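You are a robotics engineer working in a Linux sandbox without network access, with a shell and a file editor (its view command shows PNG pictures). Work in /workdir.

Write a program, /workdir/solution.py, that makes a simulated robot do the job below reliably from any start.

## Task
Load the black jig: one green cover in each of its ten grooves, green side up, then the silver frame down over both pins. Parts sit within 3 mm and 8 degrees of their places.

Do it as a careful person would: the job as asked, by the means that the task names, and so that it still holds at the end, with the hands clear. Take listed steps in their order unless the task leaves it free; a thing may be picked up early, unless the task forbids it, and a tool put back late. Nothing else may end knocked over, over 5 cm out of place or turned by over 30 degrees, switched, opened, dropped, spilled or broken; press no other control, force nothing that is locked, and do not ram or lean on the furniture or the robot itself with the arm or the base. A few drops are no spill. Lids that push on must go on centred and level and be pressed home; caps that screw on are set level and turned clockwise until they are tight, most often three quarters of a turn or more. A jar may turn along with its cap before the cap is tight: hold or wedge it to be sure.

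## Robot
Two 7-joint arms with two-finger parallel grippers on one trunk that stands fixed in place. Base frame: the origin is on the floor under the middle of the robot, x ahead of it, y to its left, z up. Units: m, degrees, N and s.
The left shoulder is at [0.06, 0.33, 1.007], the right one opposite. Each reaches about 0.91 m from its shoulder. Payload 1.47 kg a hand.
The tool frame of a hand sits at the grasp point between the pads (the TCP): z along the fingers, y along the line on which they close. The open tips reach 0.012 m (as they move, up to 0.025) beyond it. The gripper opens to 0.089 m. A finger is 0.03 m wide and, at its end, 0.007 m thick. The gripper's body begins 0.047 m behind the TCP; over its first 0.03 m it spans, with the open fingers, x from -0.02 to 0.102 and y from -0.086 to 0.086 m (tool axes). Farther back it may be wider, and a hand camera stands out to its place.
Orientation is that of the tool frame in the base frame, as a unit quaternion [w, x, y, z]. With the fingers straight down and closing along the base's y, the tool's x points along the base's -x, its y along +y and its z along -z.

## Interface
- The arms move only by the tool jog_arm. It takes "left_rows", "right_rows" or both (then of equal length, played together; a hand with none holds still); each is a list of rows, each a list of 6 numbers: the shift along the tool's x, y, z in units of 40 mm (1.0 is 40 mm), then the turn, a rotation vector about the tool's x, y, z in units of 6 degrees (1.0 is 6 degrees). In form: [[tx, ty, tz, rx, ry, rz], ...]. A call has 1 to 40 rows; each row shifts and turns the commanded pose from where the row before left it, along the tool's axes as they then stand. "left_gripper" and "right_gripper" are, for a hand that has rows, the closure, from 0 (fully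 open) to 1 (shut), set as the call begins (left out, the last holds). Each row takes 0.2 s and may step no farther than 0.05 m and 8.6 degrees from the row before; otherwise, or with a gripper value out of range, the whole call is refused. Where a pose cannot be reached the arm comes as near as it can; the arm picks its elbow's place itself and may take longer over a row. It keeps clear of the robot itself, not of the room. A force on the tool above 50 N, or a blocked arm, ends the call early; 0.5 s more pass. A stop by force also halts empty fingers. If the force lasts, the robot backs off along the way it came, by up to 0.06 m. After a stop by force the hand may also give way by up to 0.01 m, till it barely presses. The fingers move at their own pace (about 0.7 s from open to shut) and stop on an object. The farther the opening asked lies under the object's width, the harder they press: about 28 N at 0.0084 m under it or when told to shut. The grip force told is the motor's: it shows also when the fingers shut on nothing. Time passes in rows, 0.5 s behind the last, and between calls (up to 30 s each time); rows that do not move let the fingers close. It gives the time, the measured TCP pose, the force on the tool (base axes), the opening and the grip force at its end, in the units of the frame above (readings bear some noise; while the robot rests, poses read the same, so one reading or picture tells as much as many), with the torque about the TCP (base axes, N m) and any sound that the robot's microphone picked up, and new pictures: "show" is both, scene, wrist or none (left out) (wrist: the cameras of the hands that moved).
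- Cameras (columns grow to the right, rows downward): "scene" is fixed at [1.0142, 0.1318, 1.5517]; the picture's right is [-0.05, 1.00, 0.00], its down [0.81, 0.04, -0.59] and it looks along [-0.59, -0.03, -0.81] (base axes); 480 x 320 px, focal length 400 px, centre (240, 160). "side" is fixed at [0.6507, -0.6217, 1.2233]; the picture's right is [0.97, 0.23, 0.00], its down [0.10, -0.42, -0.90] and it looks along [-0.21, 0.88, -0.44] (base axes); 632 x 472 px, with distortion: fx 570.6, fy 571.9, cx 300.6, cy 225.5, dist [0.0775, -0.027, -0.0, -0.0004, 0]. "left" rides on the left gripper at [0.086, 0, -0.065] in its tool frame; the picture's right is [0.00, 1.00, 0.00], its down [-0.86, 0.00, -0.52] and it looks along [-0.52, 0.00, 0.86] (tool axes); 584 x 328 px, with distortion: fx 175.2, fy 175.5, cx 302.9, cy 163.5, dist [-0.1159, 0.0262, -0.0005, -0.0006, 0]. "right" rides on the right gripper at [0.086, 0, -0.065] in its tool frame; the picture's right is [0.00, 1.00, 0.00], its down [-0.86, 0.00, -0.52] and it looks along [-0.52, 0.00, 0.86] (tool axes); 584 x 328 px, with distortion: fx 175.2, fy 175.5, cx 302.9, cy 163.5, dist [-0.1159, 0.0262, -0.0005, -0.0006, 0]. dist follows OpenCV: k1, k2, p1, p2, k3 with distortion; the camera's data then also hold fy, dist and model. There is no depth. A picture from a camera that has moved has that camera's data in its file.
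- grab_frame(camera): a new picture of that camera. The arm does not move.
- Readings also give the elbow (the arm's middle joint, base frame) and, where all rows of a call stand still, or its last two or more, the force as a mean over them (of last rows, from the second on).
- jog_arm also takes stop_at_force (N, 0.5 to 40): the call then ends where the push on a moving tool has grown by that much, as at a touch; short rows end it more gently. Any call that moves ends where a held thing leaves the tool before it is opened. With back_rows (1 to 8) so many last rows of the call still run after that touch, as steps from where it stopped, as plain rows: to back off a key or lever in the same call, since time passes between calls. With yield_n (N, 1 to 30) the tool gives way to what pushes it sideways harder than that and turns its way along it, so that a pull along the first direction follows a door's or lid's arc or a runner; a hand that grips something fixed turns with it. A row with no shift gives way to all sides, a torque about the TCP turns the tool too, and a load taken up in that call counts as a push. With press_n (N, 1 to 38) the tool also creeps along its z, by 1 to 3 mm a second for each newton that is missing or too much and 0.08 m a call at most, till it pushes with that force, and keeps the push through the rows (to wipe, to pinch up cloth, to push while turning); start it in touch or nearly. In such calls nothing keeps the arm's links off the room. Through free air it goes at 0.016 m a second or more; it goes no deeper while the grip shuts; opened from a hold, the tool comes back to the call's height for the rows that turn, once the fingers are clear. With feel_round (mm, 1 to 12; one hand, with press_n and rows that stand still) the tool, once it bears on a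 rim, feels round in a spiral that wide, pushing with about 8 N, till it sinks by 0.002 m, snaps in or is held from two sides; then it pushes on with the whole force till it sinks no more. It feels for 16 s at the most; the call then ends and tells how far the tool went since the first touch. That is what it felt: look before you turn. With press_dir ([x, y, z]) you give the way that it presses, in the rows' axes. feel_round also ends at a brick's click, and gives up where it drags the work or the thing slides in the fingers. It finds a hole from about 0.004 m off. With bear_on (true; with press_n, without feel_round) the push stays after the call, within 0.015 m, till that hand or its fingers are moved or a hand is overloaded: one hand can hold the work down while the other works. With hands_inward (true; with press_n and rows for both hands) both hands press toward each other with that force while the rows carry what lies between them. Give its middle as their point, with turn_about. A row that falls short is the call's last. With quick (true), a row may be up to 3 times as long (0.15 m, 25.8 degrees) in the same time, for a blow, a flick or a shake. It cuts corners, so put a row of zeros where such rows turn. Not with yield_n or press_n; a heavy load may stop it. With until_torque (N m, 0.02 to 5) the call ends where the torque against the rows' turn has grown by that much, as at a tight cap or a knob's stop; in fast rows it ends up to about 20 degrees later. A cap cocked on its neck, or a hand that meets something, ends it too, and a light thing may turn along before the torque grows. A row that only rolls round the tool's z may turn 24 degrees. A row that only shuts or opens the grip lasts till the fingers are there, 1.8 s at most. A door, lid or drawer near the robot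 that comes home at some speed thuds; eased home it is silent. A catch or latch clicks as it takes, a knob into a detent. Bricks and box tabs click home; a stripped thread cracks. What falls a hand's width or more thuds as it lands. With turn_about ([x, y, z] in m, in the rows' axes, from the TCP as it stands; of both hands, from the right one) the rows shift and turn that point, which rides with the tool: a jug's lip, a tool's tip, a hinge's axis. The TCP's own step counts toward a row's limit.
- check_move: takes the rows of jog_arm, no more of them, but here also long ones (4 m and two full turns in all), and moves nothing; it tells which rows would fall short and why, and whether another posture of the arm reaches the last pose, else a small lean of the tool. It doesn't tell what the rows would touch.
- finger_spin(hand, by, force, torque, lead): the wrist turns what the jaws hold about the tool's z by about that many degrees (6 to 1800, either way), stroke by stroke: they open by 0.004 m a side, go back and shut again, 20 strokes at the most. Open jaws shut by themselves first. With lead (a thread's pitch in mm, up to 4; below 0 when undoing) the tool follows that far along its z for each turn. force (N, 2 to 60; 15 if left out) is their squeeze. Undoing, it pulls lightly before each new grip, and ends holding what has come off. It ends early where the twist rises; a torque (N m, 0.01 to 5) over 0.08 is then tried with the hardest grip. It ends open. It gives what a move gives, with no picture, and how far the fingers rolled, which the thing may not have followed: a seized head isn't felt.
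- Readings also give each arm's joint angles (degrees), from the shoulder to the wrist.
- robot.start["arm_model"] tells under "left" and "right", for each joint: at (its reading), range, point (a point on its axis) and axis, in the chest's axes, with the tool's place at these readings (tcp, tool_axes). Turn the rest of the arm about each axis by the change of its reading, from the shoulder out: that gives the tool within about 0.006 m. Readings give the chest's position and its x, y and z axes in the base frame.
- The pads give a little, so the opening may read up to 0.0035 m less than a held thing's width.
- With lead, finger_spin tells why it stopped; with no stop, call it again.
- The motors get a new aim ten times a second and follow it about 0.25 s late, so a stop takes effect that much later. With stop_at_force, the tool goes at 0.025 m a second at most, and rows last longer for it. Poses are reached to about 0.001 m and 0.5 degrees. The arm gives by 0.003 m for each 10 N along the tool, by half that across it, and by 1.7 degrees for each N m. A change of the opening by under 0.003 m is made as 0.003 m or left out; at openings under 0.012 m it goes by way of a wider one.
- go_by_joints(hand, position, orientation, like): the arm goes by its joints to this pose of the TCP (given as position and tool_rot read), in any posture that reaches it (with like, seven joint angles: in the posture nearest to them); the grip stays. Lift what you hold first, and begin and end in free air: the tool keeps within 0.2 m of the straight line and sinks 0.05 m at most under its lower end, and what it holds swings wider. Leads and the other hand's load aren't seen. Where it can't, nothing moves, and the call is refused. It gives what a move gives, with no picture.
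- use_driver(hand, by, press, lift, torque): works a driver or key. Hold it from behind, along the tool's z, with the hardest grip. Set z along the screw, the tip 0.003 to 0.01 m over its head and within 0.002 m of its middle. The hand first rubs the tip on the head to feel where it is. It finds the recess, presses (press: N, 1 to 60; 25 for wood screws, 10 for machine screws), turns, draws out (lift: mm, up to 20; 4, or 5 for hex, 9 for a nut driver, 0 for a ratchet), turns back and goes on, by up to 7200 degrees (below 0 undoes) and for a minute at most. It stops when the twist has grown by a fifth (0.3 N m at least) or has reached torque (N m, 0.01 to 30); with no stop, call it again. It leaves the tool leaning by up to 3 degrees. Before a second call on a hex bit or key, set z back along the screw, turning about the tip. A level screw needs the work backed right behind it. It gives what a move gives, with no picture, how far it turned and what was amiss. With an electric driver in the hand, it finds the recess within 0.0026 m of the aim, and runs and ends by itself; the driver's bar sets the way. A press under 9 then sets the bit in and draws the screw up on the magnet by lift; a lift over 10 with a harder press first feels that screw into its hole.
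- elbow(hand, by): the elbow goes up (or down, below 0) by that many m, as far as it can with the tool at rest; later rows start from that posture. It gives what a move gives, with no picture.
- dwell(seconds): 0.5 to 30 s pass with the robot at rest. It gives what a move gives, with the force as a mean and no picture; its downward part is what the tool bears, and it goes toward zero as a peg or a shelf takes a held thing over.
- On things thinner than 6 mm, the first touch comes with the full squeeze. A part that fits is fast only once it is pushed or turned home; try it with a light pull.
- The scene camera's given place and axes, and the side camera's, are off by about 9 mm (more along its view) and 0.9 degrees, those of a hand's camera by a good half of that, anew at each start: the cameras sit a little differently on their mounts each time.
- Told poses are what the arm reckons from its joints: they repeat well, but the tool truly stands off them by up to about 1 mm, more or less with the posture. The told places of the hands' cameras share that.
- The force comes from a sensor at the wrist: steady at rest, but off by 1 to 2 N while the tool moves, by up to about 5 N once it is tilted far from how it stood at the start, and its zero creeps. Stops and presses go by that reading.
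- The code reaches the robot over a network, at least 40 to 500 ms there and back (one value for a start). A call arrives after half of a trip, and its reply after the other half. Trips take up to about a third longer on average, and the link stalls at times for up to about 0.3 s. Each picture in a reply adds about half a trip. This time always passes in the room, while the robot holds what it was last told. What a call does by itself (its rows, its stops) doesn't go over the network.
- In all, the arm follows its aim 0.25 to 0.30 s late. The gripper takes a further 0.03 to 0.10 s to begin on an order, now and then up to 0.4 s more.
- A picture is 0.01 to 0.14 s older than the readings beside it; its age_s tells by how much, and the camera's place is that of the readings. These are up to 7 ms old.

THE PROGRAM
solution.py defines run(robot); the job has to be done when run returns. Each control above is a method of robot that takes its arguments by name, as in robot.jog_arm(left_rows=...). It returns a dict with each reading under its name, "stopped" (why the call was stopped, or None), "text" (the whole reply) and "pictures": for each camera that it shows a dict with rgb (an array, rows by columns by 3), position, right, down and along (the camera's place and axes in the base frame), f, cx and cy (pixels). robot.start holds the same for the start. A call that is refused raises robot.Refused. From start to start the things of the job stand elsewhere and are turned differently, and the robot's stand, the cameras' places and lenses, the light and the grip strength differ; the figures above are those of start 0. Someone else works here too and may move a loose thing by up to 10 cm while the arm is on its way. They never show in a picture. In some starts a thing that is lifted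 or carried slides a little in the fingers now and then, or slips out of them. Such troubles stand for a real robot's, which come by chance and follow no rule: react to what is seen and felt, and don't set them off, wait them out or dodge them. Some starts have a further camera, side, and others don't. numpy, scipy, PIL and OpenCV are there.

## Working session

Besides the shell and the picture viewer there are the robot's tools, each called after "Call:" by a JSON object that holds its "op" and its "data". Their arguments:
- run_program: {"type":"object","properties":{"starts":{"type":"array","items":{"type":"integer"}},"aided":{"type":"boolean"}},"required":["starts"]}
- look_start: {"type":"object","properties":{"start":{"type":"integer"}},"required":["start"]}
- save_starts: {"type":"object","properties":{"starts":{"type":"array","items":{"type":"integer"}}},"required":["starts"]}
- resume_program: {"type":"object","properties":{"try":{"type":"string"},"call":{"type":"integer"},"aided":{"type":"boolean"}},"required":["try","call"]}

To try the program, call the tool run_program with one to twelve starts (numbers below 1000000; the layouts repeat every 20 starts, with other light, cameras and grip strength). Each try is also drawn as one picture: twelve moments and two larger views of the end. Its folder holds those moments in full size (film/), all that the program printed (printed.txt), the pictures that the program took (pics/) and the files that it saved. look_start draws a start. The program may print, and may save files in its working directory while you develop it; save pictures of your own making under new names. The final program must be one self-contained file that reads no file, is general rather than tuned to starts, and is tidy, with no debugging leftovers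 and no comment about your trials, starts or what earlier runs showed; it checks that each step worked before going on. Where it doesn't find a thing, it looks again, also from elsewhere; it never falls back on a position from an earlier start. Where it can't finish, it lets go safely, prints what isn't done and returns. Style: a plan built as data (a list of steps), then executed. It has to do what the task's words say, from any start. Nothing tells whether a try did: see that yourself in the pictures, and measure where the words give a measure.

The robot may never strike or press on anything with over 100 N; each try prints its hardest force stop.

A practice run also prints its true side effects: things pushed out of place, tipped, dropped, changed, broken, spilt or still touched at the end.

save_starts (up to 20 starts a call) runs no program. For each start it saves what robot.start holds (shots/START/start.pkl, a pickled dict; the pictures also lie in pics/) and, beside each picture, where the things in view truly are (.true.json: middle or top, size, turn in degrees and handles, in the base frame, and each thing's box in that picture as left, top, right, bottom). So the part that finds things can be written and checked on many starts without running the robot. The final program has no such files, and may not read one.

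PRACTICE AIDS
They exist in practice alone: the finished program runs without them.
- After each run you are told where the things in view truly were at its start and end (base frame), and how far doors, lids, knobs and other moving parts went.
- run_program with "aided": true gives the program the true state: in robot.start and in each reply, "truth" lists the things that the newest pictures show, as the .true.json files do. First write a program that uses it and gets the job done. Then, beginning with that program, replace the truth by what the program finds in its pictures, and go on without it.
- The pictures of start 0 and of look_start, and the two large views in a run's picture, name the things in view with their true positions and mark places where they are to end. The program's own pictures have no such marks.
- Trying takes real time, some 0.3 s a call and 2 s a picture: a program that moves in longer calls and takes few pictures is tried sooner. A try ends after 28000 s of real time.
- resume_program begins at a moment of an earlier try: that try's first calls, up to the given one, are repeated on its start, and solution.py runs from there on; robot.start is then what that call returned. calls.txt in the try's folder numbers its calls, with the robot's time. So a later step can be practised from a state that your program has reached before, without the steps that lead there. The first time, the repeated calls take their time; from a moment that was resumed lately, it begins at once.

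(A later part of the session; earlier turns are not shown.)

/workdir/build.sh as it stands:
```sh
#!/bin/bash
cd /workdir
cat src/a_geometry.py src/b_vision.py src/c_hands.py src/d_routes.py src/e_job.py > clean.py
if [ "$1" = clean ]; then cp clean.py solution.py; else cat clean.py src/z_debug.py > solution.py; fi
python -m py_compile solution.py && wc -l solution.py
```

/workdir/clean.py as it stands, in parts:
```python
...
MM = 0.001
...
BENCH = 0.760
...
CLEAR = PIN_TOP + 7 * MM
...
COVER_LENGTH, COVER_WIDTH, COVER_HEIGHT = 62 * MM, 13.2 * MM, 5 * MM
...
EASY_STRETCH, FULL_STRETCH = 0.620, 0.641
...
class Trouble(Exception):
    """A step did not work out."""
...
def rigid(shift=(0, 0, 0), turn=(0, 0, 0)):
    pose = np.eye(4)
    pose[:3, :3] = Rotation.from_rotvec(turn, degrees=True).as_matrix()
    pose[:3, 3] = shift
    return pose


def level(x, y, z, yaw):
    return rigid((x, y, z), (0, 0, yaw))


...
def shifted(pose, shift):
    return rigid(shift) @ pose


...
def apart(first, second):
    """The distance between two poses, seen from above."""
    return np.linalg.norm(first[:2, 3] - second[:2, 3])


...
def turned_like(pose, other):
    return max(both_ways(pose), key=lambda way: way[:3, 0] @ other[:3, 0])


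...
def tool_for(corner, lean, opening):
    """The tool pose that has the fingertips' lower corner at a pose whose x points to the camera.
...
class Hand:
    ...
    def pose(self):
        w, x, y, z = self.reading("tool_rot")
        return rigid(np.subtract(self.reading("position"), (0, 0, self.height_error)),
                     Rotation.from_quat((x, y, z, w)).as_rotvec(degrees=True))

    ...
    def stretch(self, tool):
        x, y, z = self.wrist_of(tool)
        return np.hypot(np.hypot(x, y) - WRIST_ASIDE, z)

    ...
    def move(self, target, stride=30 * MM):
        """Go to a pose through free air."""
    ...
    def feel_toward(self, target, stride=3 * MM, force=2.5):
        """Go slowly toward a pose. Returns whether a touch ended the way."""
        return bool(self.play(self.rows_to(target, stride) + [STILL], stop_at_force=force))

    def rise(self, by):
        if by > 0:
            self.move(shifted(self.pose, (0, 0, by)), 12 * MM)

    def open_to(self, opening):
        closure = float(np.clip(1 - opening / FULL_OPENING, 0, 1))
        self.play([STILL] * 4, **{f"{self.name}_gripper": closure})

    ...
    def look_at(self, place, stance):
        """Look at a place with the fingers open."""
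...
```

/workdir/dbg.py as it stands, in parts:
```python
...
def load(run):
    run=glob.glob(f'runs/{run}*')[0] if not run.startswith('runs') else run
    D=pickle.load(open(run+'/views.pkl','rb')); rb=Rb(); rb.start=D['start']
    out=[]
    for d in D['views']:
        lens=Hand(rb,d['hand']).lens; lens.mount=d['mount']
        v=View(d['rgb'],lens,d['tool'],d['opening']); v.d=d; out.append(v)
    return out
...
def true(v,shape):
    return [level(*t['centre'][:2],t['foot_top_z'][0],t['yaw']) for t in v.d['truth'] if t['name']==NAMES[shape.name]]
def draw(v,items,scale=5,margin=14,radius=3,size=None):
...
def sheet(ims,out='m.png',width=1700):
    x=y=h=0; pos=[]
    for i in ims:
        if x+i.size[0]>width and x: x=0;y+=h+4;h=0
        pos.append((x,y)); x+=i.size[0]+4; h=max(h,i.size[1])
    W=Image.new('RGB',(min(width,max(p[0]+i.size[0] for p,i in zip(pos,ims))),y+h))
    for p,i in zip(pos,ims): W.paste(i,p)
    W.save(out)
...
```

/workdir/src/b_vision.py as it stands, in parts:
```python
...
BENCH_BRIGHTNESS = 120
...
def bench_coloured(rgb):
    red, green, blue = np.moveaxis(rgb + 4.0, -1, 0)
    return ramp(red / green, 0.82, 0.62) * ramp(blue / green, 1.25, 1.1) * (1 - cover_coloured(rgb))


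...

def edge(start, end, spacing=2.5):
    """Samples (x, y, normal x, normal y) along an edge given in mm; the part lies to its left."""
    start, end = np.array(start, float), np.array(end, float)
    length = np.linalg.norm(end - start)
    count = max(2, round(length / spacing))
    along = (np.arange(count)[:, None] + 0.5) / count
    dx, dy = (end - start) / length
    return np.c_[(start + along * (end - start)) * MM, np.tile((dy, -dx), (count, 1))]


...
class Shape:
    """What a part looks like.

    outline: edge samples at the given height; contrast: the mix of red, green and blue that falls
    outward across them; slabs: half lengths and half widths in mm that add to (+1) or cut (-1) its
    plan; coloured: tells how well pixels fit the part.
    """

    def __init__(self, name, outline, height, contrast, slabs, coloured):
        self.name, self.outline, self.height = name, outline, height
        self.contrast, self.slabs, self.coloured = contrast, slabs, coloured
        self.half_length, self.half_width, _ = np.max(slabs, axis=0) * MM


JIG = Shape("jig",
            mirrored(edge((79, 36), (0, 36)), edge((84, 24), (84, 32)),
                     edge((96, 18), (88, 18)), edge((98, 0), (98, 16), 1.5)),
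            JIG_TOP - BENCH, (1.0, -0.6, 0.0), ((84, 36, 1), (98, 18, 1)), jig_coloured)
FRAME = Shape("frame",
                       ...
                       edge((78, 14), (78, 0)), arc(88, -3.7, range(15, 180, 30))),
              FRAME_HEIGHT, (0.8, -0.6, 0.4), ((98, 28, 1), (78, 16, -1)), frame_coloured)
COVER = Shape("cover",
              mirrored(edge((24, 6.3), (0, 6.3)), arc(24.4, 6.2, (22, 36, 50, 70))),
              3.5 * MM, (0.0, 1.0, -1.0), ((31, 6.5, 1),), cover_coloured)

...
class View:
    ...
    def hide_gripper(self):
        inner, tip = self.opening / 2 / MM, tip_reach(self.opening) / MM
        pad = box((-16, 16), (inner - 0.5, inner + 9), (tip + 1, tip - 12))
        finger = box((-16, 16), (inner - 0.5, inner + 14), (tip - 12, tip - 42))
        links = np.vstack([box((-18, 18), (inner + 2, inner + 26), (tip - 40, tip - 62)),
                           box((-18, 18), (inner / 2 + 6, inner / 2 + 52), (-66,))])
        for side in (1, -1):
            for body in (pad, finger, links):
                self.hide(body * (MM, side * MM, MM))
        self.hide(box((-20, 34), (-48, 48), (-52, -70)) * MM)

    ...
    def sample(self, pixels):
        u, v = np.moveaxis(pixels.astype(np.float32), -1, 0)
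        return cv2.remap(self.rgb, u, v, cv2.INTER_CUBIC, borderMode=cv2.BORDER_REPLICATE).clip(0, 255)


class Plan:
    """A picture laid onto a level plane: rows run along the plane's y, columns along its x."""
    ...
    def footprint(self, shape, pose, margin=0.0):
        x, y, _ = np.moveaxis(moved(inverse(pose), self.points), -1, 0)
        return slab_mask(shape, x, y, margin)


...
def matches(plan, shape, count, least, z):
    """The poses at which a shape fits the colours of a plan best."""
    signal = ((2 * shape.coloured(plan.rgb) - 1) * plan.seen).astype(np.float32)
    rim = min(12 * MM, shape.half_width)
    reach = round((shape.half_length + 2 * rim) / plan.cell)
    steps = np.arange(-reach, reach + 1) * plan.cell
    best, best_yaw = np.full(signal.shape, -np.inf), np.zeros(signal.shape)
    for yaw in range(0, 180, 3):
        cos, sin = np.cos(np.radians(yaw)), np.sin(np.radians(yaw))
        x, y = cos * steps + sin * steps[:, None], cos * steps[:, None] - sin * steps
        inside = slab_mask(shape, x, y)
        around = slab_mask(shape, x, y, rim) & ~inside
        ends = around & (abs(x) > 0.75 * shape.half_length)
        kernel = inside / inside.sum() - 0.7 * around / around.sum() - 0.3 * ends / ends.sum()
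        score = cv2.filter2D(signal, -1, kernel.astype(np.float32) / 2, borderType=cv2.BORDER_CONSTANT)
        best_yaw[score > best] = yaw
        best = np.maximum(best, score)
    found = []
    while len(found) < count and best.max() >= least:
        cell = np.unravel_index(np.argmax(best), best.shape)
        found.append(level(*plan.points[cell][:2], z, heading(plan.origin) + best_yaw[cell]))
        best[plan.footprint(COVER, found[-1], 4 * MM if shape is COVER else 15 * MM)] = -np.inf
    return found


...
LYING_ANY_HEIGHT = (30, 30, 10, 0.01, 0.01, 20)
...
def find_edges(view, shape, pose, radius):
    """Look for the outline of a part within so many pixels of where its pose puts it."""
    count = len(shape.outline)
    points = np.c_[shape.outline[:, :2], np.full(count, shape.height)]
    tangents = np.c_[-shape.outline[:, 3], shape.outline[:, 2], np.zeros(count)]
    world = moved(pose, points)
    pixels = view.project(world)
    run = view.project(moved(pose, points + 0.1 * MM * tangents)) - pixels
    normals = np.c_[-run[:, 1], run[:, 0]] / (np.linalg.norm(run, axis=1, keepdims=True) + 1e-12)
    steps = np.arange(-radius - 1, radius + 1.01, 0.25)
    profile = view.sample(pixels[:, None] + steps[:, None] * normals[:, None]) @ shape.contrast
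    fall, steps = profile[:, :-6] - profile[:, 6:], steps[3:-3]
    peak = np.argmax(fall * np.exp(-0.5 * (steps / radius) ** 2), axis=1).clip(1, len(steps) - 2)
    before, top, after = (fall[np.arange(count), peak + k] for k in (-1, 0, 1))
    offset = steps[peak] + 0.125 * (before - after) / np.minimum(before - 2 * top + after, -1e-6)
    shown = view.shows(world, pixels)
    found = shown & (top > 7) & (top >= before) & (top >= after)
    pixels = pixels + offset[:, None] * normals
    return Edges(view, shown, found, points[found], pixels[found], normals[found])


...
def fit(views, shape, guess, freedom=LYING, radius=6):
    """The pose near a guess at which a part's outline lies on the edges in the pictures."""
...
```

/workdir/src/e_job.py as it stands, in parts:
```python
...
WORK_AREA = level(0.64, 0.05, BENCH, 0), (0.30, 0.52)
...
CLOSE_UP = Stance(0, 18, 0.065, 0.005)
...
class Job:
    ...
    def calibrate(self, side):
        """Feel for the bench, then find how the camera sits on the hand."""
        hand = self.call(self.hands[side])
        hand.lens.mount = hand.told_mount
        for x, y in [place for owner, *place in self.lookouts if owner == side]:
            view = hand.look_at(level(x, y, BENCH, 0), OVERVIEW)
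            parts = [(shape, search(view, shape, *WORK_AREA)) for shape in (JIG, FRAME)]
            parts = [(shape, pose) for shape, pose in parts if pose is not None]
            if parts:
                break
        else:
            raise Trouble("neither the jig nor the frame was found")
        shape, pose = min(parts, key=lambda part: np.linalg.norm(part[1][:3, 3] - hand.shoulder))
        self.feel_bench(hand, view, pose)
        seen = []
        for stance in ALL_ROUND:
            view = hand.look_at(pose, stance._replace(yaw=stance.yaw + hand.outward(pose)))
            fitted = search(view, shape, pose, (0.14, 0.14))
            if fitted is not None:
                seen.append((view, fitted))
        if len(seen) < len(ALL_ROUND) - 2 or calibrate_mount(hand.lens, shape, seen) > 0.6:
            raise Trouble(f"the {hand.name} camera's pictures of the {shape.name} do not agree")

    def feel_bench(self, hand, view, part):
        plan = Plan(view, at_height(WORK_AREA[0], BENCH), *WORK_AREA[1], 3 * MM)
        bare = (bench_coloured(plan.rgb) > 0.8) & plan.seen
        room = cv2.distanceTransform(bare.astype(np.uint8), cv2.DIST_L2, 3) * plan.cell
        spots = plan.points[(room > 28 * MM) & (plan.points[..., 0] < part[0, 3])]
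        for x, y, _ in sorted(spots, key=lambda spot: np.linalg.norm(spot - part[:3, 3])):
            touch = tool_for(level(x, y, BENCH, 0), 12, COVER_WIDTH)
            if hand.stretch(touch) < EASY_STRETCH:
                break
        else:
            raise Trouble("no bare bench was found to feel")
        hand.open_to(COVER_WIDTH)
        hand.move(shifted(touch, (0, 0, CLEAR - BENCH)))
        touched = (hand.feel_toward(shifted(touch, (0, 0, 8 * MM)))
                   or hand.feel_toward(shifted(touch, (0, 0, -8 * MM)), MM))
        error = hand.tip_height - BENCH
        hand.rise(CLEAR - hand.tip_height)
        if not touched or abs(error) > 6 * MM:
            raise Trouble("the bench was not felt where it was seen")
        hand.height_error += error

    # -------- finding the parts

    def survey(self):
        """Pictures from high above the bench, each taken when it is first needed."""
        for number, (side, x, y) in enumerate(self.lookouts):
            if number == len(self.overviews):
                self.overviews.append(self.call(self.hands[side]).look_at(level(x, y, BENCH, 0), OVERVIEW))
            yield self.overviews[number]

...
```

View /workdir/m.png

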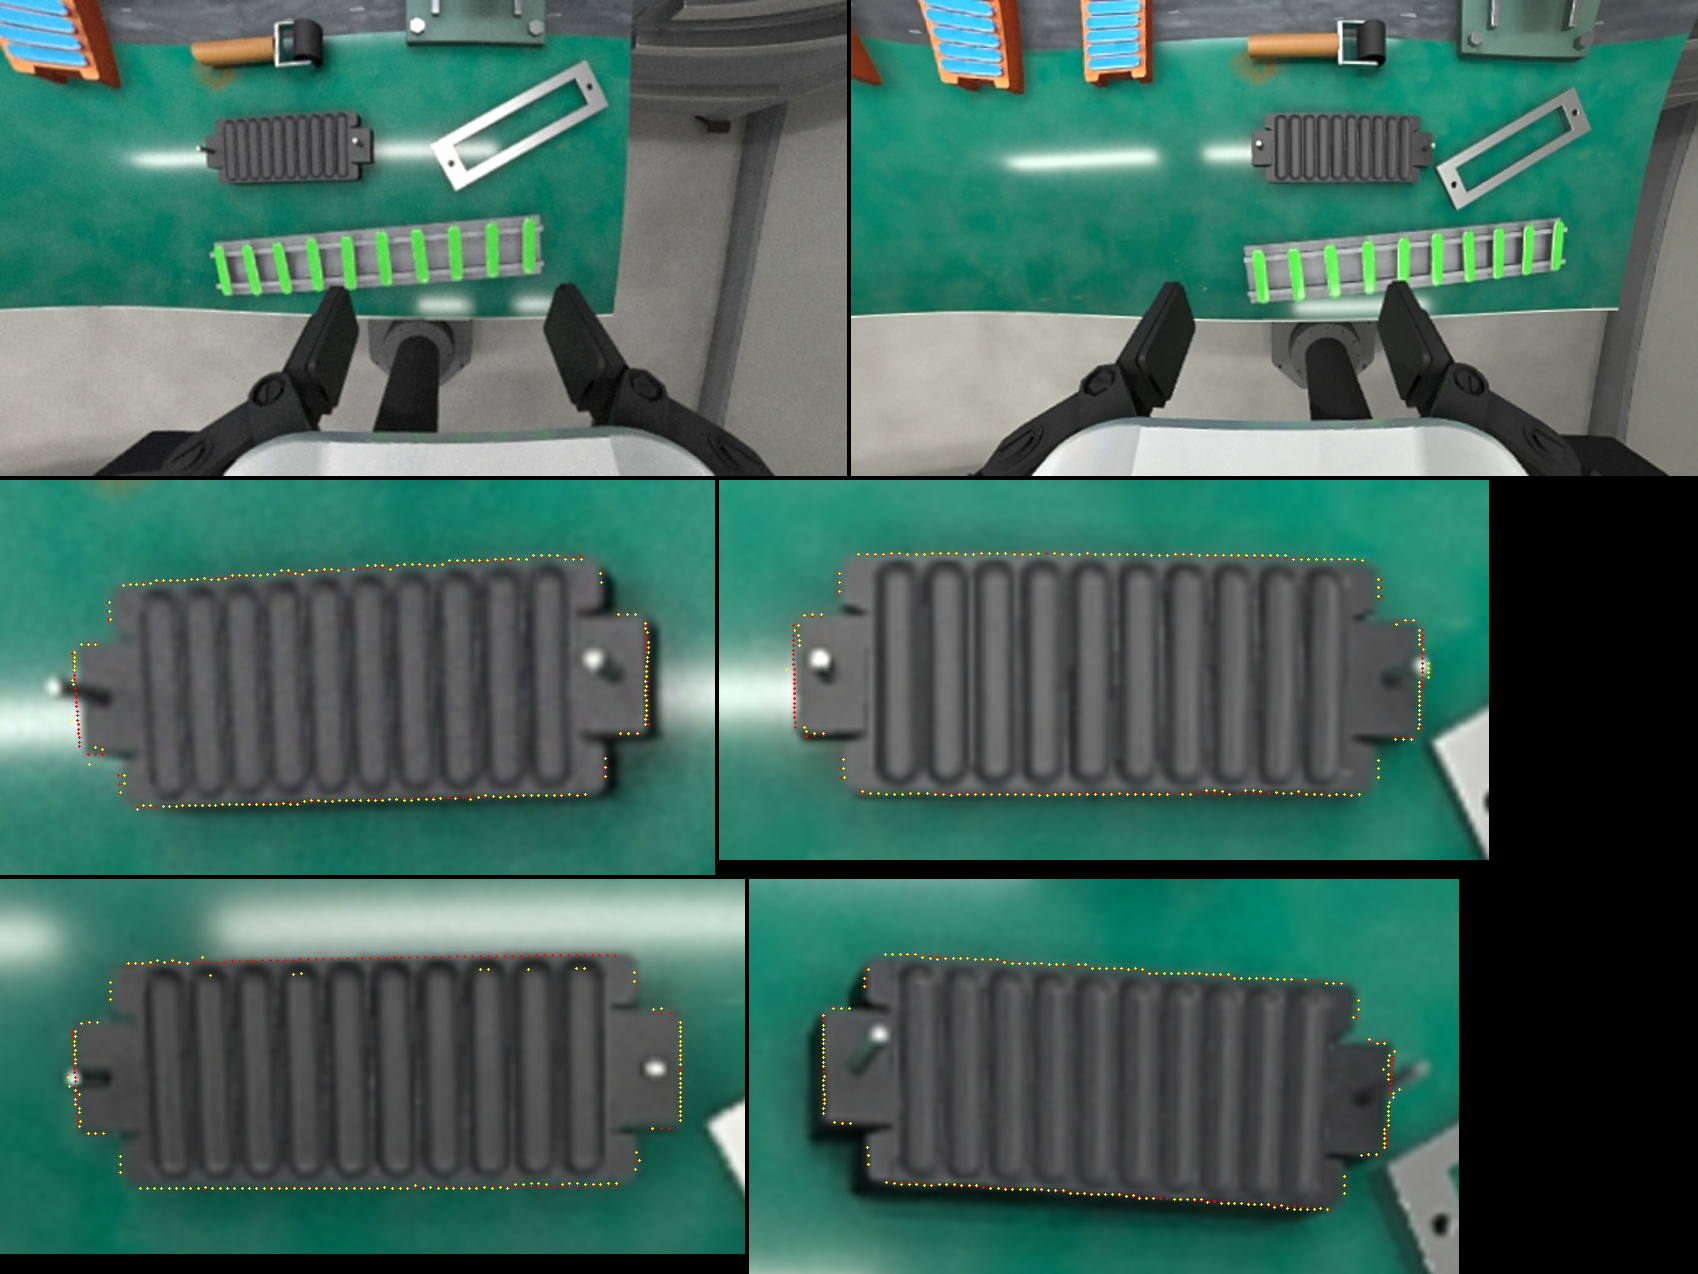

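```bash
cd /workdir; python - <<'EOF'
b=open('src/b_vision.py').read()
b=b.replace('''def edge(start''','''def jig_contrast(rgb):
    """High on the jig's top; low on the bench, on the walls that mirror it, and in glare."""
    return np.minimum(rgb @ (1.0, -0.6, 0.0), 0.8 * (BENCH_BRIGHTNESS - rgb[..., 1]))


def frame_contrast(rgb):
    return rgb @ (0.8, -0.6, 0.4)


def cover_contrast(rgb):
    return rgb @ (0.0, 1.0, -1.0)


def edge(start''',1)
b=b.replace("(1.0, -0.6, 0.0), ((84","jig_contrast, ((84").replace("(0.8, -0.6, 0.4), ((98","frame_contrast, ((98").replace("(0.0, 1.0, -1.0), ((31","cover_contrast, ((31")
b=b.replace("profile = view.sample(pixels[:, None] + steps[:, None] * normals[:, None]) @ shape.contrast","profile = shape.contrast(view.sample(pixels[:, None] + steps[:, None] * normals[:, None]))")
b=b.replace('''    outline: edge samples at the given height; contrast: the mix of red, green and blue that falls
    outward across them; slabs: half lengths and half widths in mm that add to (+1) or cut (-1) its
    plan; coloured: tells how well pixels fit the part.''','''    outline: edge samples at the given height; contrast: a measure of pixels that falls outward
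    across them; slabs: half lengths and half widths in mm that add to (+1) or cut (-1) its plan;
    coloured: tells how well pixels fit the part.''')
b=b.replace("best[plan.footprint(COVER, found[-1], 4 * MM if shape is COVER else 15 * MM)] = -np.inf","best[plan.footprint(shape, found[-1], shape.half_width / 2 + 2 * MM)] = -np.inf")
open('src/b_vision.py','w').write(b)

e=open('src/e_job.py').read()
e=e.replace("seen.append((view, fitted))","seen.append((view, turned_like(fitted, pose)))")
old=e[e.index("    def feel_bench"):e.index("    # -------- finding the parts")]
e=e.replace(old,'''    def feel_bench(self, hand, view, part):
        """Touch a bare spot near a part, to learn at what reading the fingertips meet the bench."""
        plan = Plan(view, WORK_AREA[0], *WORK_AREA[1], 3 * MM)
        bare = (bench_coloured(plan.rgb) > 0.8) & plan.seen
        room = cv2.distanceTransform(bare.astype(np.uint8), cv2.DIST_L2, 3) * plan.cell
        merit = 6 * np.minimum(room, 45 * MM) - np.linalg.norm(plan.points - part[:3, 3], axis=-1)
        for cell in np.argsort(-merit, axis=None):
            spot = level(*plan.points.reshape(-1, 3)[cell], 0)
            touch = tool_for(spot @ rigid((-12 * MM, 0, 0)), 12, COVER_WIDTH)
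            if room.flat[cell] > 25 * MM and spot[0, 3] < part[0, 3] and hand.stretch(touch) < EASY_STRETCH:
                break
        else:
            raise Trouble("no bare bench was found to feel")
        hand.open_to(COVER_WIDTH)
        hand.move(shifted(touch, (0, 0, CLEAR - BENCH)))
        touched = (hand.feel_toward(shifted(touch, (0, 0, 8 * MM)))
                   or hand.feel_toward(shifted(touch, (0, 0, -8 * MM)), MM))
        error = hand.tip_height - BENCH
        hand.rise(CLEAR - hand.tip_height)
        under = Plan(hand.look_at(spot, CLOSE_UP), spot, 16 * MM, 15 * MM, MM)
        green = np.mean(under.rgb[..., 1] > under.rgb[..., 0] + 12)
        if not touched or abs(error) > 6 * MM or green < 0.97:
            raise Trouble("the bench was not felt where it was seen")
        hand.height_error += error

''')
open('src/e_job.py','w').write(e)
EOF
./build.sh; python -c "
from dbg import *
V=load('007')
for i in (0,7,14,15,16,17):
    f=fit([V[i]],JIG,true(V[i],JIG)[0],LYING_ANY_HEIGHT); print(i,f.support,f.pose[:3,3])
"
```

```text
1101 solution.py
0 0.5714285714285714 [0.65008781 0.07091694 0.76213874]
7 0.75 [0.65191427 0.08358241 0.75571564]
14 0.8035714285714286 [0.65243789 0.08402366 0.75217104]
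15 0.8642857142857143 [0.65240327 0.08450916 0.75171371]
16 0.875 [0.6518879  0.08271905 0.75233489]
17 0.7857142857142857 [0.65370378 0.08335488 0.75258014]
```

Call:
{"op": "run_program", "data": {"starts": [2], "aided": true}}

```text
start 2: the program ran to its end; ended at 398 s after 183 calls; force stops 0; side effects: none; picture: runs/008_start2/film.png
truly, at the start (base frame, m): black grooved jig middle [0.65, 0.08, 0.777], turned -90.0 degrees; green cover middle [0.51, 0.171, 0.774], turned 5.0 degrees; green cover middle [0.512, 0.131, 0.774], turned 7.0 degrees; green cover middle [0.515, 0.091, 0.774], turned 7.0 degrees; green cover middle [0.52, 0.05, 0.774], turned 5.0 degrees; green cover middle [0.523, 0.01, 0.774], turned 3.0 degrees; green cover middle [0.527, -0.03, 0.774], turned 5.0 degrees; green cover middle [0.53, -0.07, 0.774], turned 8.0 degrees; green cover middle [0.533, -0.109, 0.774], turned 5.0 degrees; green cover middle [0.537, -0.149, 0.774], turned 3.0 degrees; green cover middle [0.541, -0.189, 0.774], turned 3.0 degrees; hold-down frame middle [0.674, -0.18, 0.764], turned -60.0 degrees; ribbed cover rest middle [0.525, -0.01, 0.766], turned -85.0 degrees; press lever middle [0.859, -0.17, 1.078], turned to -0.0 degrees (shut 0.0, open 80.0)
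truly, at the end (base frame, m): black grooved jig middle [0.65, 0.08, 0.777], turned -90.0 degrees; green cover middle [0.652, 0.146, 0.776], turned 0.0 degrees; green cover middle [0.513, 0.13, 0.774], turned 8.0 degrees; green cover middle [0.515, 0.091, 0.774], turned 7.0 degrees; green cover middle [0.52, 0.05, 0.774], turned 5.0 degrees; green cover middle [0.523, 0.01, 0.774], turned 3.0 degrees; green cover middle [0.527, -0.03, 0.774], turned 5.0 degrees; green cover middle [0.53, -0.07, 0.774], turned 8.0 degrees; green cover middle [0.533, -0.109, 0.774], turned 5.0 degrees; green cover middle [0.537, -0.149, 0.774], turned 3.0 degrees; green cover middle [0.541, -0.189, 0.774], turned 3.0 degrees; hold-down frame middle [0.674, -0.18, 0.764], turned -60.0 degrees
truly, parts that move: press lever turns from 0 (shut) to 80 (open) degrees: -0 at the start, -0 to -0 on the way, -0 at the end; roller wheel turns from 0 (shut) to 360 (open) degrees: 0.4 at the start, 0.4 to 0.4 on the way, 0.4 at the end; press ram slides from 0 (shut) to 28 (open) mm: 0 at the start, 0 to 0 on the way, 0 at the end; clear key slides from 0 (shut) to 2 (open) mm: -0 at the start, -0 to -0 on the way, -0 at the end; plus-one key slides from 0 (shut) to 2 (open) mm: -0 at the start, -0 to -0 on the way, -0 at the end
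seat cover 2: the cover has shifted in the fingers
seat cover 2: the cover has shifted in the fingers
seat cover 2: the cover has shifted in the fingers
seat cover 2: the cover has shifted in the fingers
seat cover 2: the cover has shifted in the fingers
Not done: seat cover 2; seat cover 3; seat cover 4; seat cover 5; seat cover 6; seat cover 7; seat cover 8; seat cover 9; seat cover 10; check all ten covers; put the frame over the pins
```

```bash
cd /workdir; grep -v "fit search" runs/008_start2/debug.txt | cut -c1-200 | sed -n '8,62p'; grep -n "look.*sight_load" runs/008_start2/debug.txt | head -4
```

```text
[56s c22] look 6 right look_at [0.678, -0.181, 0.823] yaw 79 lean 14 w 0.0888 F 0.0 [-10.3, 40.1, 25.2, 91.1, -3.4, 46.6, -67.7]
[59s c24] look 7 right look_at [0.646, -0.219, 0.846] yaw 48 lean 8 w 0.0888 F 0.1 [-4.6, 28.6, 15.9, 102.1, -3.6, 44.3, -37.0]
[59s c24] CAL frame 6 [-0.08, -3.39, -3.44] [-0.18, -0.14, 0.54] misfit 0.18
[69s c27] look 8 left look_at [0.538, 0.14, 0.949] yaw -0 lean 24 w 0.0888 F 0.1 [12.8, -3.0, 11.1, 131.2, -17.5, 30.9, 37.3]
[81s c31] STOP left [0.584, 0.2022, 0.7881] tip 0.7601 [0.1, -0.1, 0.4] 0.0127 stopped in row 10 (left hand): the force on the tool changed by as much as was asked; the commanded pose now lies on the 
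[87s c35] look 9 left look_at [0.532, 0.202, 0.823] yaw -0 lean 18 w 0.0888 F 0.1 [10.2, 9.1, 4.4, 139.0, -18.5, 15.2, 31.7]
[90s c37] look 10 left look_at [0.585, 0.112, 0.89] yaw -22 lean 26 w 0.0888 F 0.1 [7.6, 11.4, 14.5, 127.6, -10.0, 15.4, 7.9]
[94s c39] look 11 left look_at [0.627, 0.123, 0.846] yaw -58 lean 8 w 0.0888 F 0.0 [-0.7, 30.6, 22.3, 100.3, -8.4, 45.2, -33.8]
[98s c41] look 12 left look_at [0.652, 0.082, 0.823] yaw -88 lean 14 w 0.0888 F 0.0 [-4.6, 43.0, 30.6, 88.4, -9.3, 48.4, -63.7]
[103s c43] look 13 left look_at [0.628, 0.091, 0.824] yaw -18 lean 20 w 0.0888 F 0.1 [19.8, 27.4, 3.1, 112.5, -9.4, 20.2, 12.9]
[107s c45] look 14 left look_at [0.652, 0.085, 0.823] yaw 42 lean 14 w 0.0888 F 0.0 [38.0, 39.3, -15.2, 89.2, -4.4, 47.4, 71.5]
[111s c47] look 15 left look_at [0.606, 0.074, 0.846] yaw 13 lean 8 w 0.0888 F 0.1 [31.6, 28.9, -5.8, 100.3, -3.5, 45.0, 41.6]
[111s c47] CAL jig 6 [-0.06, 2.81, -6.69] [0.29, -0.12, 0.41] misfit 0.27
[114s c49] look 16 left look_at [0.538, 0.14, 0.949] yaw -0 lean 24 w 0.0888 F 0.1 [33.0, -3.1, -9.1, 131.4, -20.0, 30.9, 39.1]
[118s c51] look 17 left look_at [0.595, 0.08, 0.824] yaw 0 lean 18 w 0.0888 F 0.1 [32.2, 24.7, -6.2, 115.2, -13.1, 24.5, 38.3]
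[118s c51]    fit follow_jig jig v 17 [0.6505, 0.0799, 0.76] 90.0 tilt 0.0 moved [-0.5, -0.3, -0.0, -0.0, 0.0, 0.13] s0.77 v1.00 err [0.5, -0.1, -0.0] -0.0 tilt 0
[129s c55] look 18 right look_at [0.537, -0.1, 0.95] yaw 0 lean 24 w 0.0888 F 0.1 [-14.7, 0.0, 43.0, 127.6, -20.5, 32.4, 43.5]
[138s c58] look 19 left look_at [0.458, 0.28, 0.949] yaw -0 lean 24 w 0.0888 F 0.2 [12.2, -26.9, -4.2, 154.2, -10.8, 29.5, 16.2]
[145s c61] look 20 left pick [0.53, 0.173, 0.831] yaw 5 lean 12 w 0.0244 F 0.1 [15.3, 10.8, 4.1, 132.0, -13.2, 26.7, 35.5]
[145s c61]    fit sight cover v 20 [0.5094, 0.1706, 0.7704] 4.9 tilt 0.0 moved [-0.81, 0.0, -1.6, -0.0, -0.0, -0.15] s0.92 v1.00 err [-0.6, -0.4, -1.6] -0.1 tilt 0
[145s c61]    fit sight cover v 20 [0.5102, 0.1707, 0.772] 5.0 tilt 0.0 moved [0.79, 0.0, -0.0, -0.0, -0.0, 0.14] s0.67 v1.00 err [0.2, -0.3, -0.0] 0.0 tilt 0
[156s c67] look 21 left sight_load [0.6, 0.147, 0.83] yaw 0 lean 12 w 0.0132 F 18.2 [14.5, 22.3, 5.3, 115.6, -11.3, 31.0, 28.5]
[156s c67]    fit sight_load cover v 21 [0.581, 0.1462, 0.8013] 0.3 tilt 0.4 moved [0.1, -0.2, -0.0, 0.0, -0.0, 0.05] s0.67 v0.41 err [-0.0, 0.2, -0.7] -0.7 tilt 1
[156s c67]    fit follow_jig jig v 21 [0.6504, 0.0798, 0.76] 90.0 tilt 0.0 moved [-0.07, 0.07, -0.0, 0.0, -0.0, 0.04] s0.84 v1.00 err [0.4, -0.2, -0.0] 0.0 tilt 0
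[162s c70] look 22 left sight_load [0.671, 0.147, 0.808] yaw 0 lean 12 w 0.0132 F 18.6 [13.8, 35.7, 4.3, 97.9, -11.0, 35.7, 25.5]
[162s c70]    fit sight_load cover v 22 [0.6514, 0.1467, 0.7794] -0.2 tilt 0.3 moved [0.08, -0.02, -0.0, 0.0, -0.0, -0.41] s0.75 v0.41 err [0.4, -0.3, 0.4] -0.2 tilt 1
[162s c70]    fit follow_jig jig v 22 [0.6504, 0.0797, 0.76] 89.8 tilt 0.0 moved [-0.08, -0.02, 0.0, 0.0, 0.0, -0.22] s0.79 v0.52 err [0.4, -0.3, -0.0] -0.2 tilt 0
[168s c75] look 23 left load_next_groove [0.67, 0.146, 0.831] yaw 0 lean 12 w 0.0176 F 0.0 [13.2, 33.1, 5.0, 98.0, -10.1, 37.5, 24.7]
[168s c75]    fit follow_jig jig v 23 [0.6504, 0.0802, 0.76] 89.7 tilt 0.0 moved [0.5, -0.02, 0.0, 0.0, -0.0, -0.09] s0.68 v0.55 err [0.4, 0.2, -0.0] -0.3 tilt 0
[168s c75]    fit groove_state cover v 23 [0.6515, 0.1464, 0.773] 179.1 tilt 0.0 moved [-0.74, 0.45, -0.0, 0.0, 0.0, -0.62] s0.83 v1.00 err [-0.5, 0.4, -0.0] -0.9 tilt 0
[168s c75]    groove 9 seated
[174s c78] look 24 left pick [0.516, 0.132, 0.831] yaw 7 lean 12 w 0.0244 F 0.0 [21.8, 11.5, 3.0, 130.4, -14.8, 29.1, 44.5]
[174s c78]    fit sight cover v 24 [0.5111, 0.131, 0.77] 7.3 tilt 0.0 moved [-0.62, -0.0, -2.02, 0.0, -0.0, 0.04] s0.83 v1.00 err [-0.9, -0.0, -2.0] 0.3 tilt 0
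[174s c78]    fit sight cover v 24 [0.5119, 0.1311, 0.772] 7.2 tilt 0.0 moved [0.81, -0.0, -0.0, -0.0, -0.0, -0.06] s0.67 v1.00 err [-0.1, 0.1, -0.0] 0.2 tilt 0
[191s c89] look 25 left sight_load [0.584, 0.132, 0.83] yaw -0 lean 12 w 0.0132 F 18.0 [17.4, 20.8, 4.3, 117.7, -12.1, 30.7, 31.1]
[191s c89]    fit sight_load cover v 25 [0.5801, 0.1324, 0.8016] 0.3 tilt 0.4 moved [-1.03, -0.16, -0.0, -0.0, -0.0, 0.4] s0.67 v0.16 err [-0.9, 0.4, -0.4] 0.3 tilt 2
[191s c89] TROUBLE the cover has shifted in the fingers
[191s c89] RECOVER
[211s c98] look 26 right look_at [0.538, -0.1, 0.95] yaw 0 lean 24 w 0.0888 F 0.0 [-16.7, 0.3, 45.1, 127.3, -21.3, 32.7, 44.4]
[222s c102] look 27 left look_at [0.595, 0.074, 0.825] yaw -0 lean 18 w 0.0888 F 0.0 [30.4, 24.9, -3.6, 114.2, -15.4, 25.7, 40.0]
[222s c102]    fit follow_jig jig v 27 [0.6502, 0.0799, 0.76] 89.9 tilt 0.0 moved [6.1, -0.92, -0.0, 0.0, 0.0, 0.17] s0.79 v1.00 err [0.2, -0.1, -0.0] -0.1 tilt 0
[222s c102]    fit groove_state cover v 27 [0.6521, 0.1465, 0.773] 179.7 tilt 0.0 moved [-1.67, -0.02, -0.0, -0.0, 0.0, -0.19] s0.75 v1.00 err [0.1, 0.5, -0.0] -0.3 tilt 0
[222s c102]    groove 9 seated
[227s c104] look 28 left look_at [0.459, 0.28, 0.949] yaw -0 lean 24 w 0.0888 F 0.0 [20.3, -27.3, -12.9, 154.1, -17.9, 29.9, 21.1]
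[234s c107] look 29 left pick [0.517, 0.132, 0.831] yaw 7 lean 12 w 0.0237 F 0.1 [26.4, 11.2, -1.6, 131.2, -13.3, 27.6, 43.0]
[234s c107]    fit sight cover v 29 [0.5116, 0.1309, 0.7697] 7.0 tilt 0.0 moved [-1.22, 0.09, -2.32, -0.0, -0.0, 0.01] s0.83 v1.00 err [-0.4, -0.1, -2.3] 0.0 tilt 0
[234s c107]    fit sight cover v 29 [0.5127, 0.131, 0.772] 6.9 tilt 0.0 moved [1.05, -0.09, -0.0, 0.0, -0.0, -0.12] s0.50 v1.00 err [0.7, -0.0, -0.0] -0.1 tilt 0
[245s c113] look 30 left sight_load [0.584, 0.132, 0.831] yaw -0 lean 12 w 0.0132 F 16.8 [21.0, 20.6, 0.6, 117.7, -8.5, 30.6, 28.2]
[245s c113]    fit sight_load cover v 30 [0.581, 0.1319, 0.8029] 0.2 tilt 0.2 moved [0.14, -0.11, -0.0, -0.0, -0.0, 0.41] s0.58 v0.16 err [0.0, -0.1, 0.9] 0.2 tilt 1
[245s c113] TROUBLE the cover has shifted in the fingers
[245s c113] RECOVER
[260s c120] look 31 left look_at [0.46, 0.28, 0.949] yaw -0 lean 24 w 0.0883 F 0.1 [21.3, -27.0, -13.9, 153.5, -18.2, 30.3, 21.4]
[264s c122] look 32 left look_at [0.594, 0.081, 0.824] yaw -0 lean 18 w 0.0883 F 0.1 [29.5, 24.5, -3.4, 115.3, -16.3, 24.8, 40.1]
[264s c122]    fit follow_jig jig v 32 [0.6504, 0.0797, 0.76] 89.8 tilt 0.0 moved [-1.15, -0.95, 0.0, -0.0, 0.0, -0.0] s0.80 v1.00 err [0.4, -0.3, 0.0] -0.2 tilt 0
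[264s c122]    fit groove_state cover v 32 [0.652, 0.1464, 0.773] 179.5 tilt 0.0 moved [-1.45, -0.1, -0.0, -0.0, 0.0, -0.32] s0.67 v1.00 err [0.0, 0.4, 0.0] -0.5 tilt 0
46:[156s c67] look 21 left sight_load [0.6, 0.147, 0.83] yaw 0 lean 12 w 0.0132 F 18.2 [14.5, 22.3, 5.3, 115.6, -11.3, 31.0, 28.5]
49:[162s c70] look 22 left sight_load [0.671, 0.147, 0.808] yaw 0 lean 12 w 0.0132 F 18.6 [13.8, 35.7, 4.3, 97.9, -11.0, 35.7, 25.5]
59:[191s c89] look 25 left sight_load [0.584, 0.132, 0.83] yaw -0 lean 12 w 0.0132 F 18.0 [17.4, 20.8, 4.3, 117.7, -12.1, 30.7, 31.1]
73:[245s c113] look 30 left sight_load [0.584, 0.132, 0.831] yaw -0 lean 12 w 0.0132 F 16.8 [21.0, 20.6, 0.6, 117.7, -8.5, 30.6, 28.2]
```

```bash
cd /workdir; sed -i 's/(inner - 0.5, inner + 9)/(inner + 0.3, inner + 9)/; s/(inner - 0.5, inner + 14)/(inner + 0.3, inner + 14)/' src/b_vision.py; ./build.sh; python -c "
from dbg import *
V=load('008'); ims=[]
for i in (21,22,25,30,24,23,27):
    v=V[i]; c=min(true(v,COVER),key=lambda p:apart(p,v.tool if i!=27 else level(0.65,0.146,0,0)))
    f=fit([v],COVER,c); print(i,f.support,f.shown); ims.append(draw(v,[(COVER,f.pose)],scale=7,margin=18))
sheet(ims)
"
```

```text
1101 solution.py
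21 0.5833333333333334 0.7727272727272727
22 0.8333333333333334 0.8863636363636364
25 0.5 0.8636363636363636
30 0.3333333333333333 0.9090909090909091
24 0.6666666666666666 1.0
23 0.75 1.0
27 0.8181818181818182 1.0
```

View /workdir/m.png

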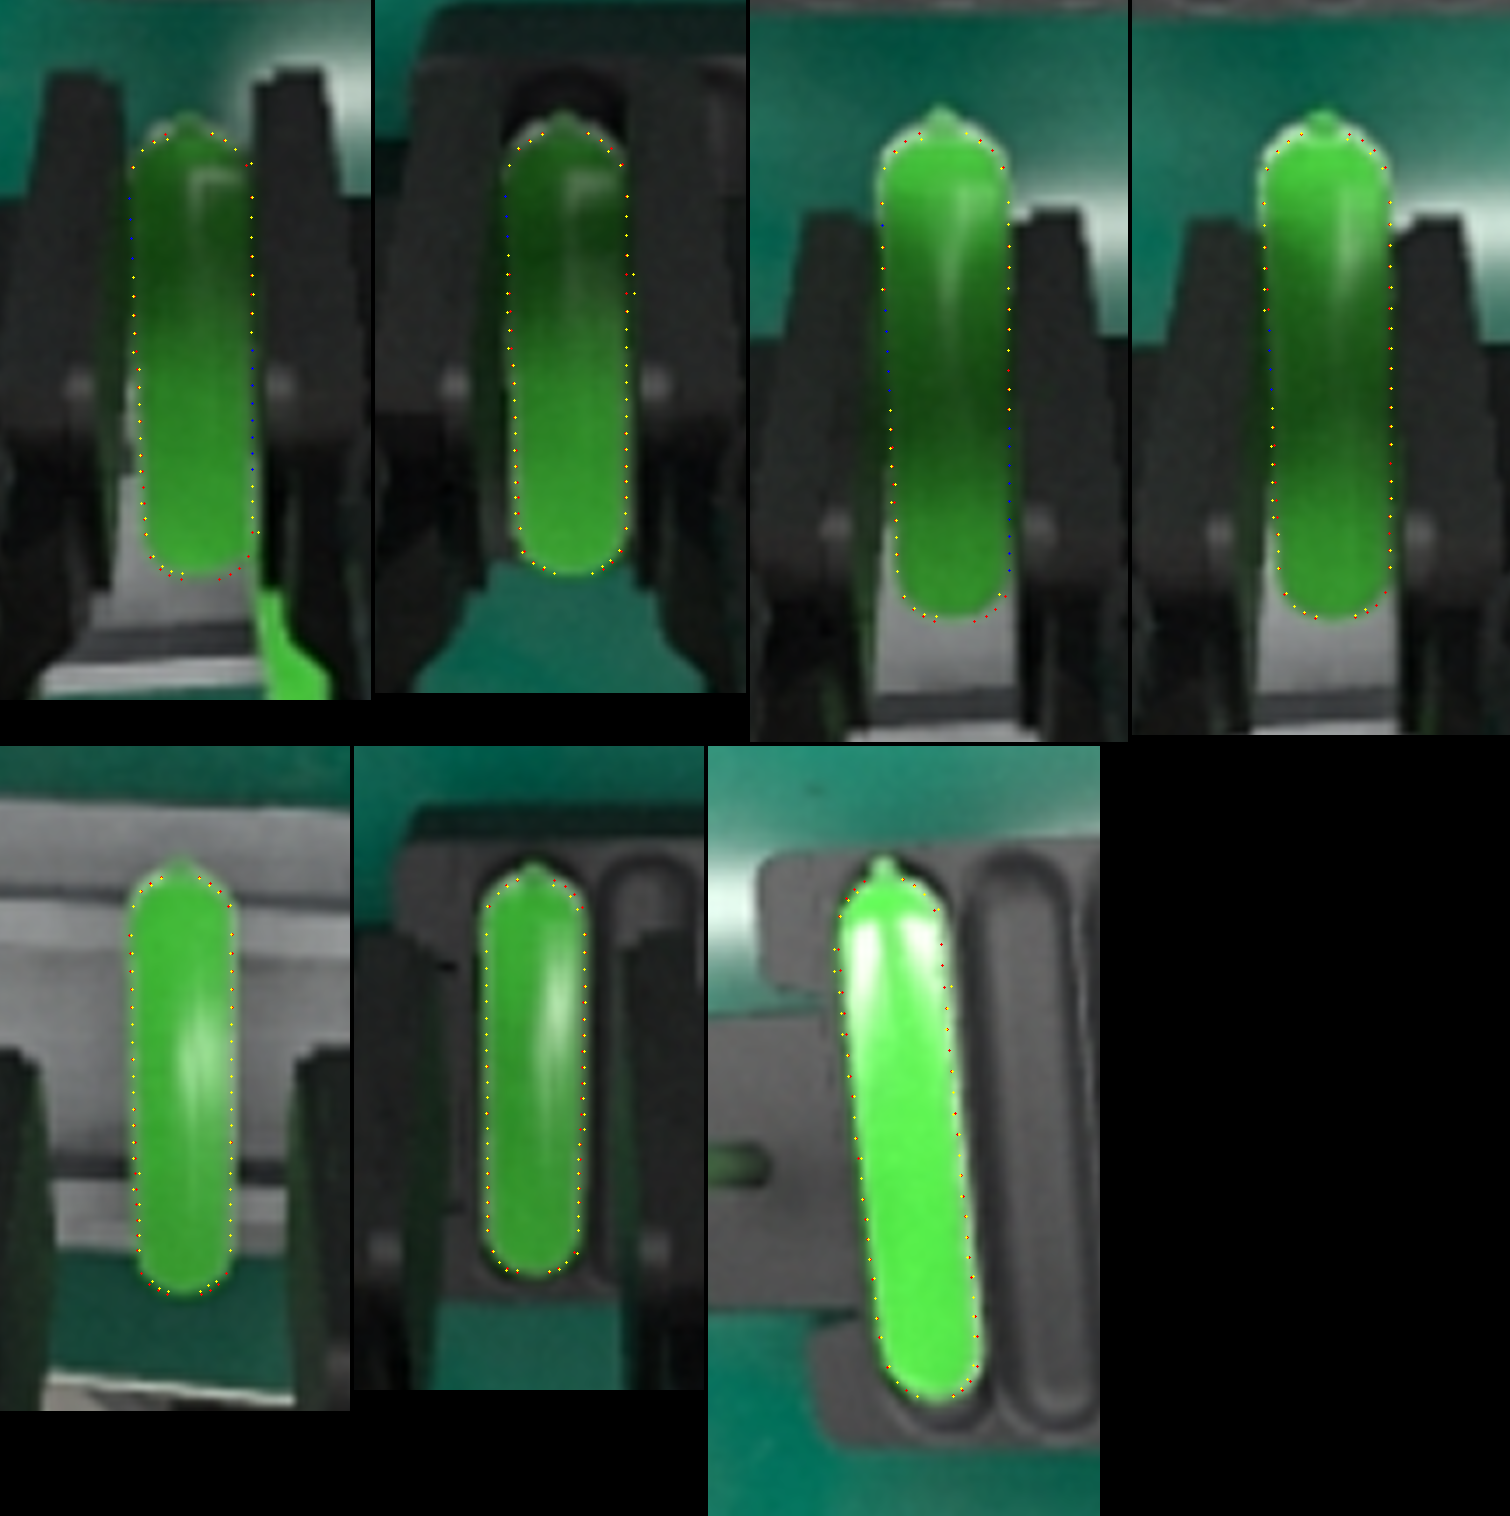

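```bash
cd /workdir; sed -i 's/edge((24, 6.3), (0, 6.3)), arc(24.4, 6.2/edge((23.5, 6.25), (0, 6.25)), arc(23.9, 6.2/' src/b_vision.py; ./build.sh
```

```text
1101 solution.py
```

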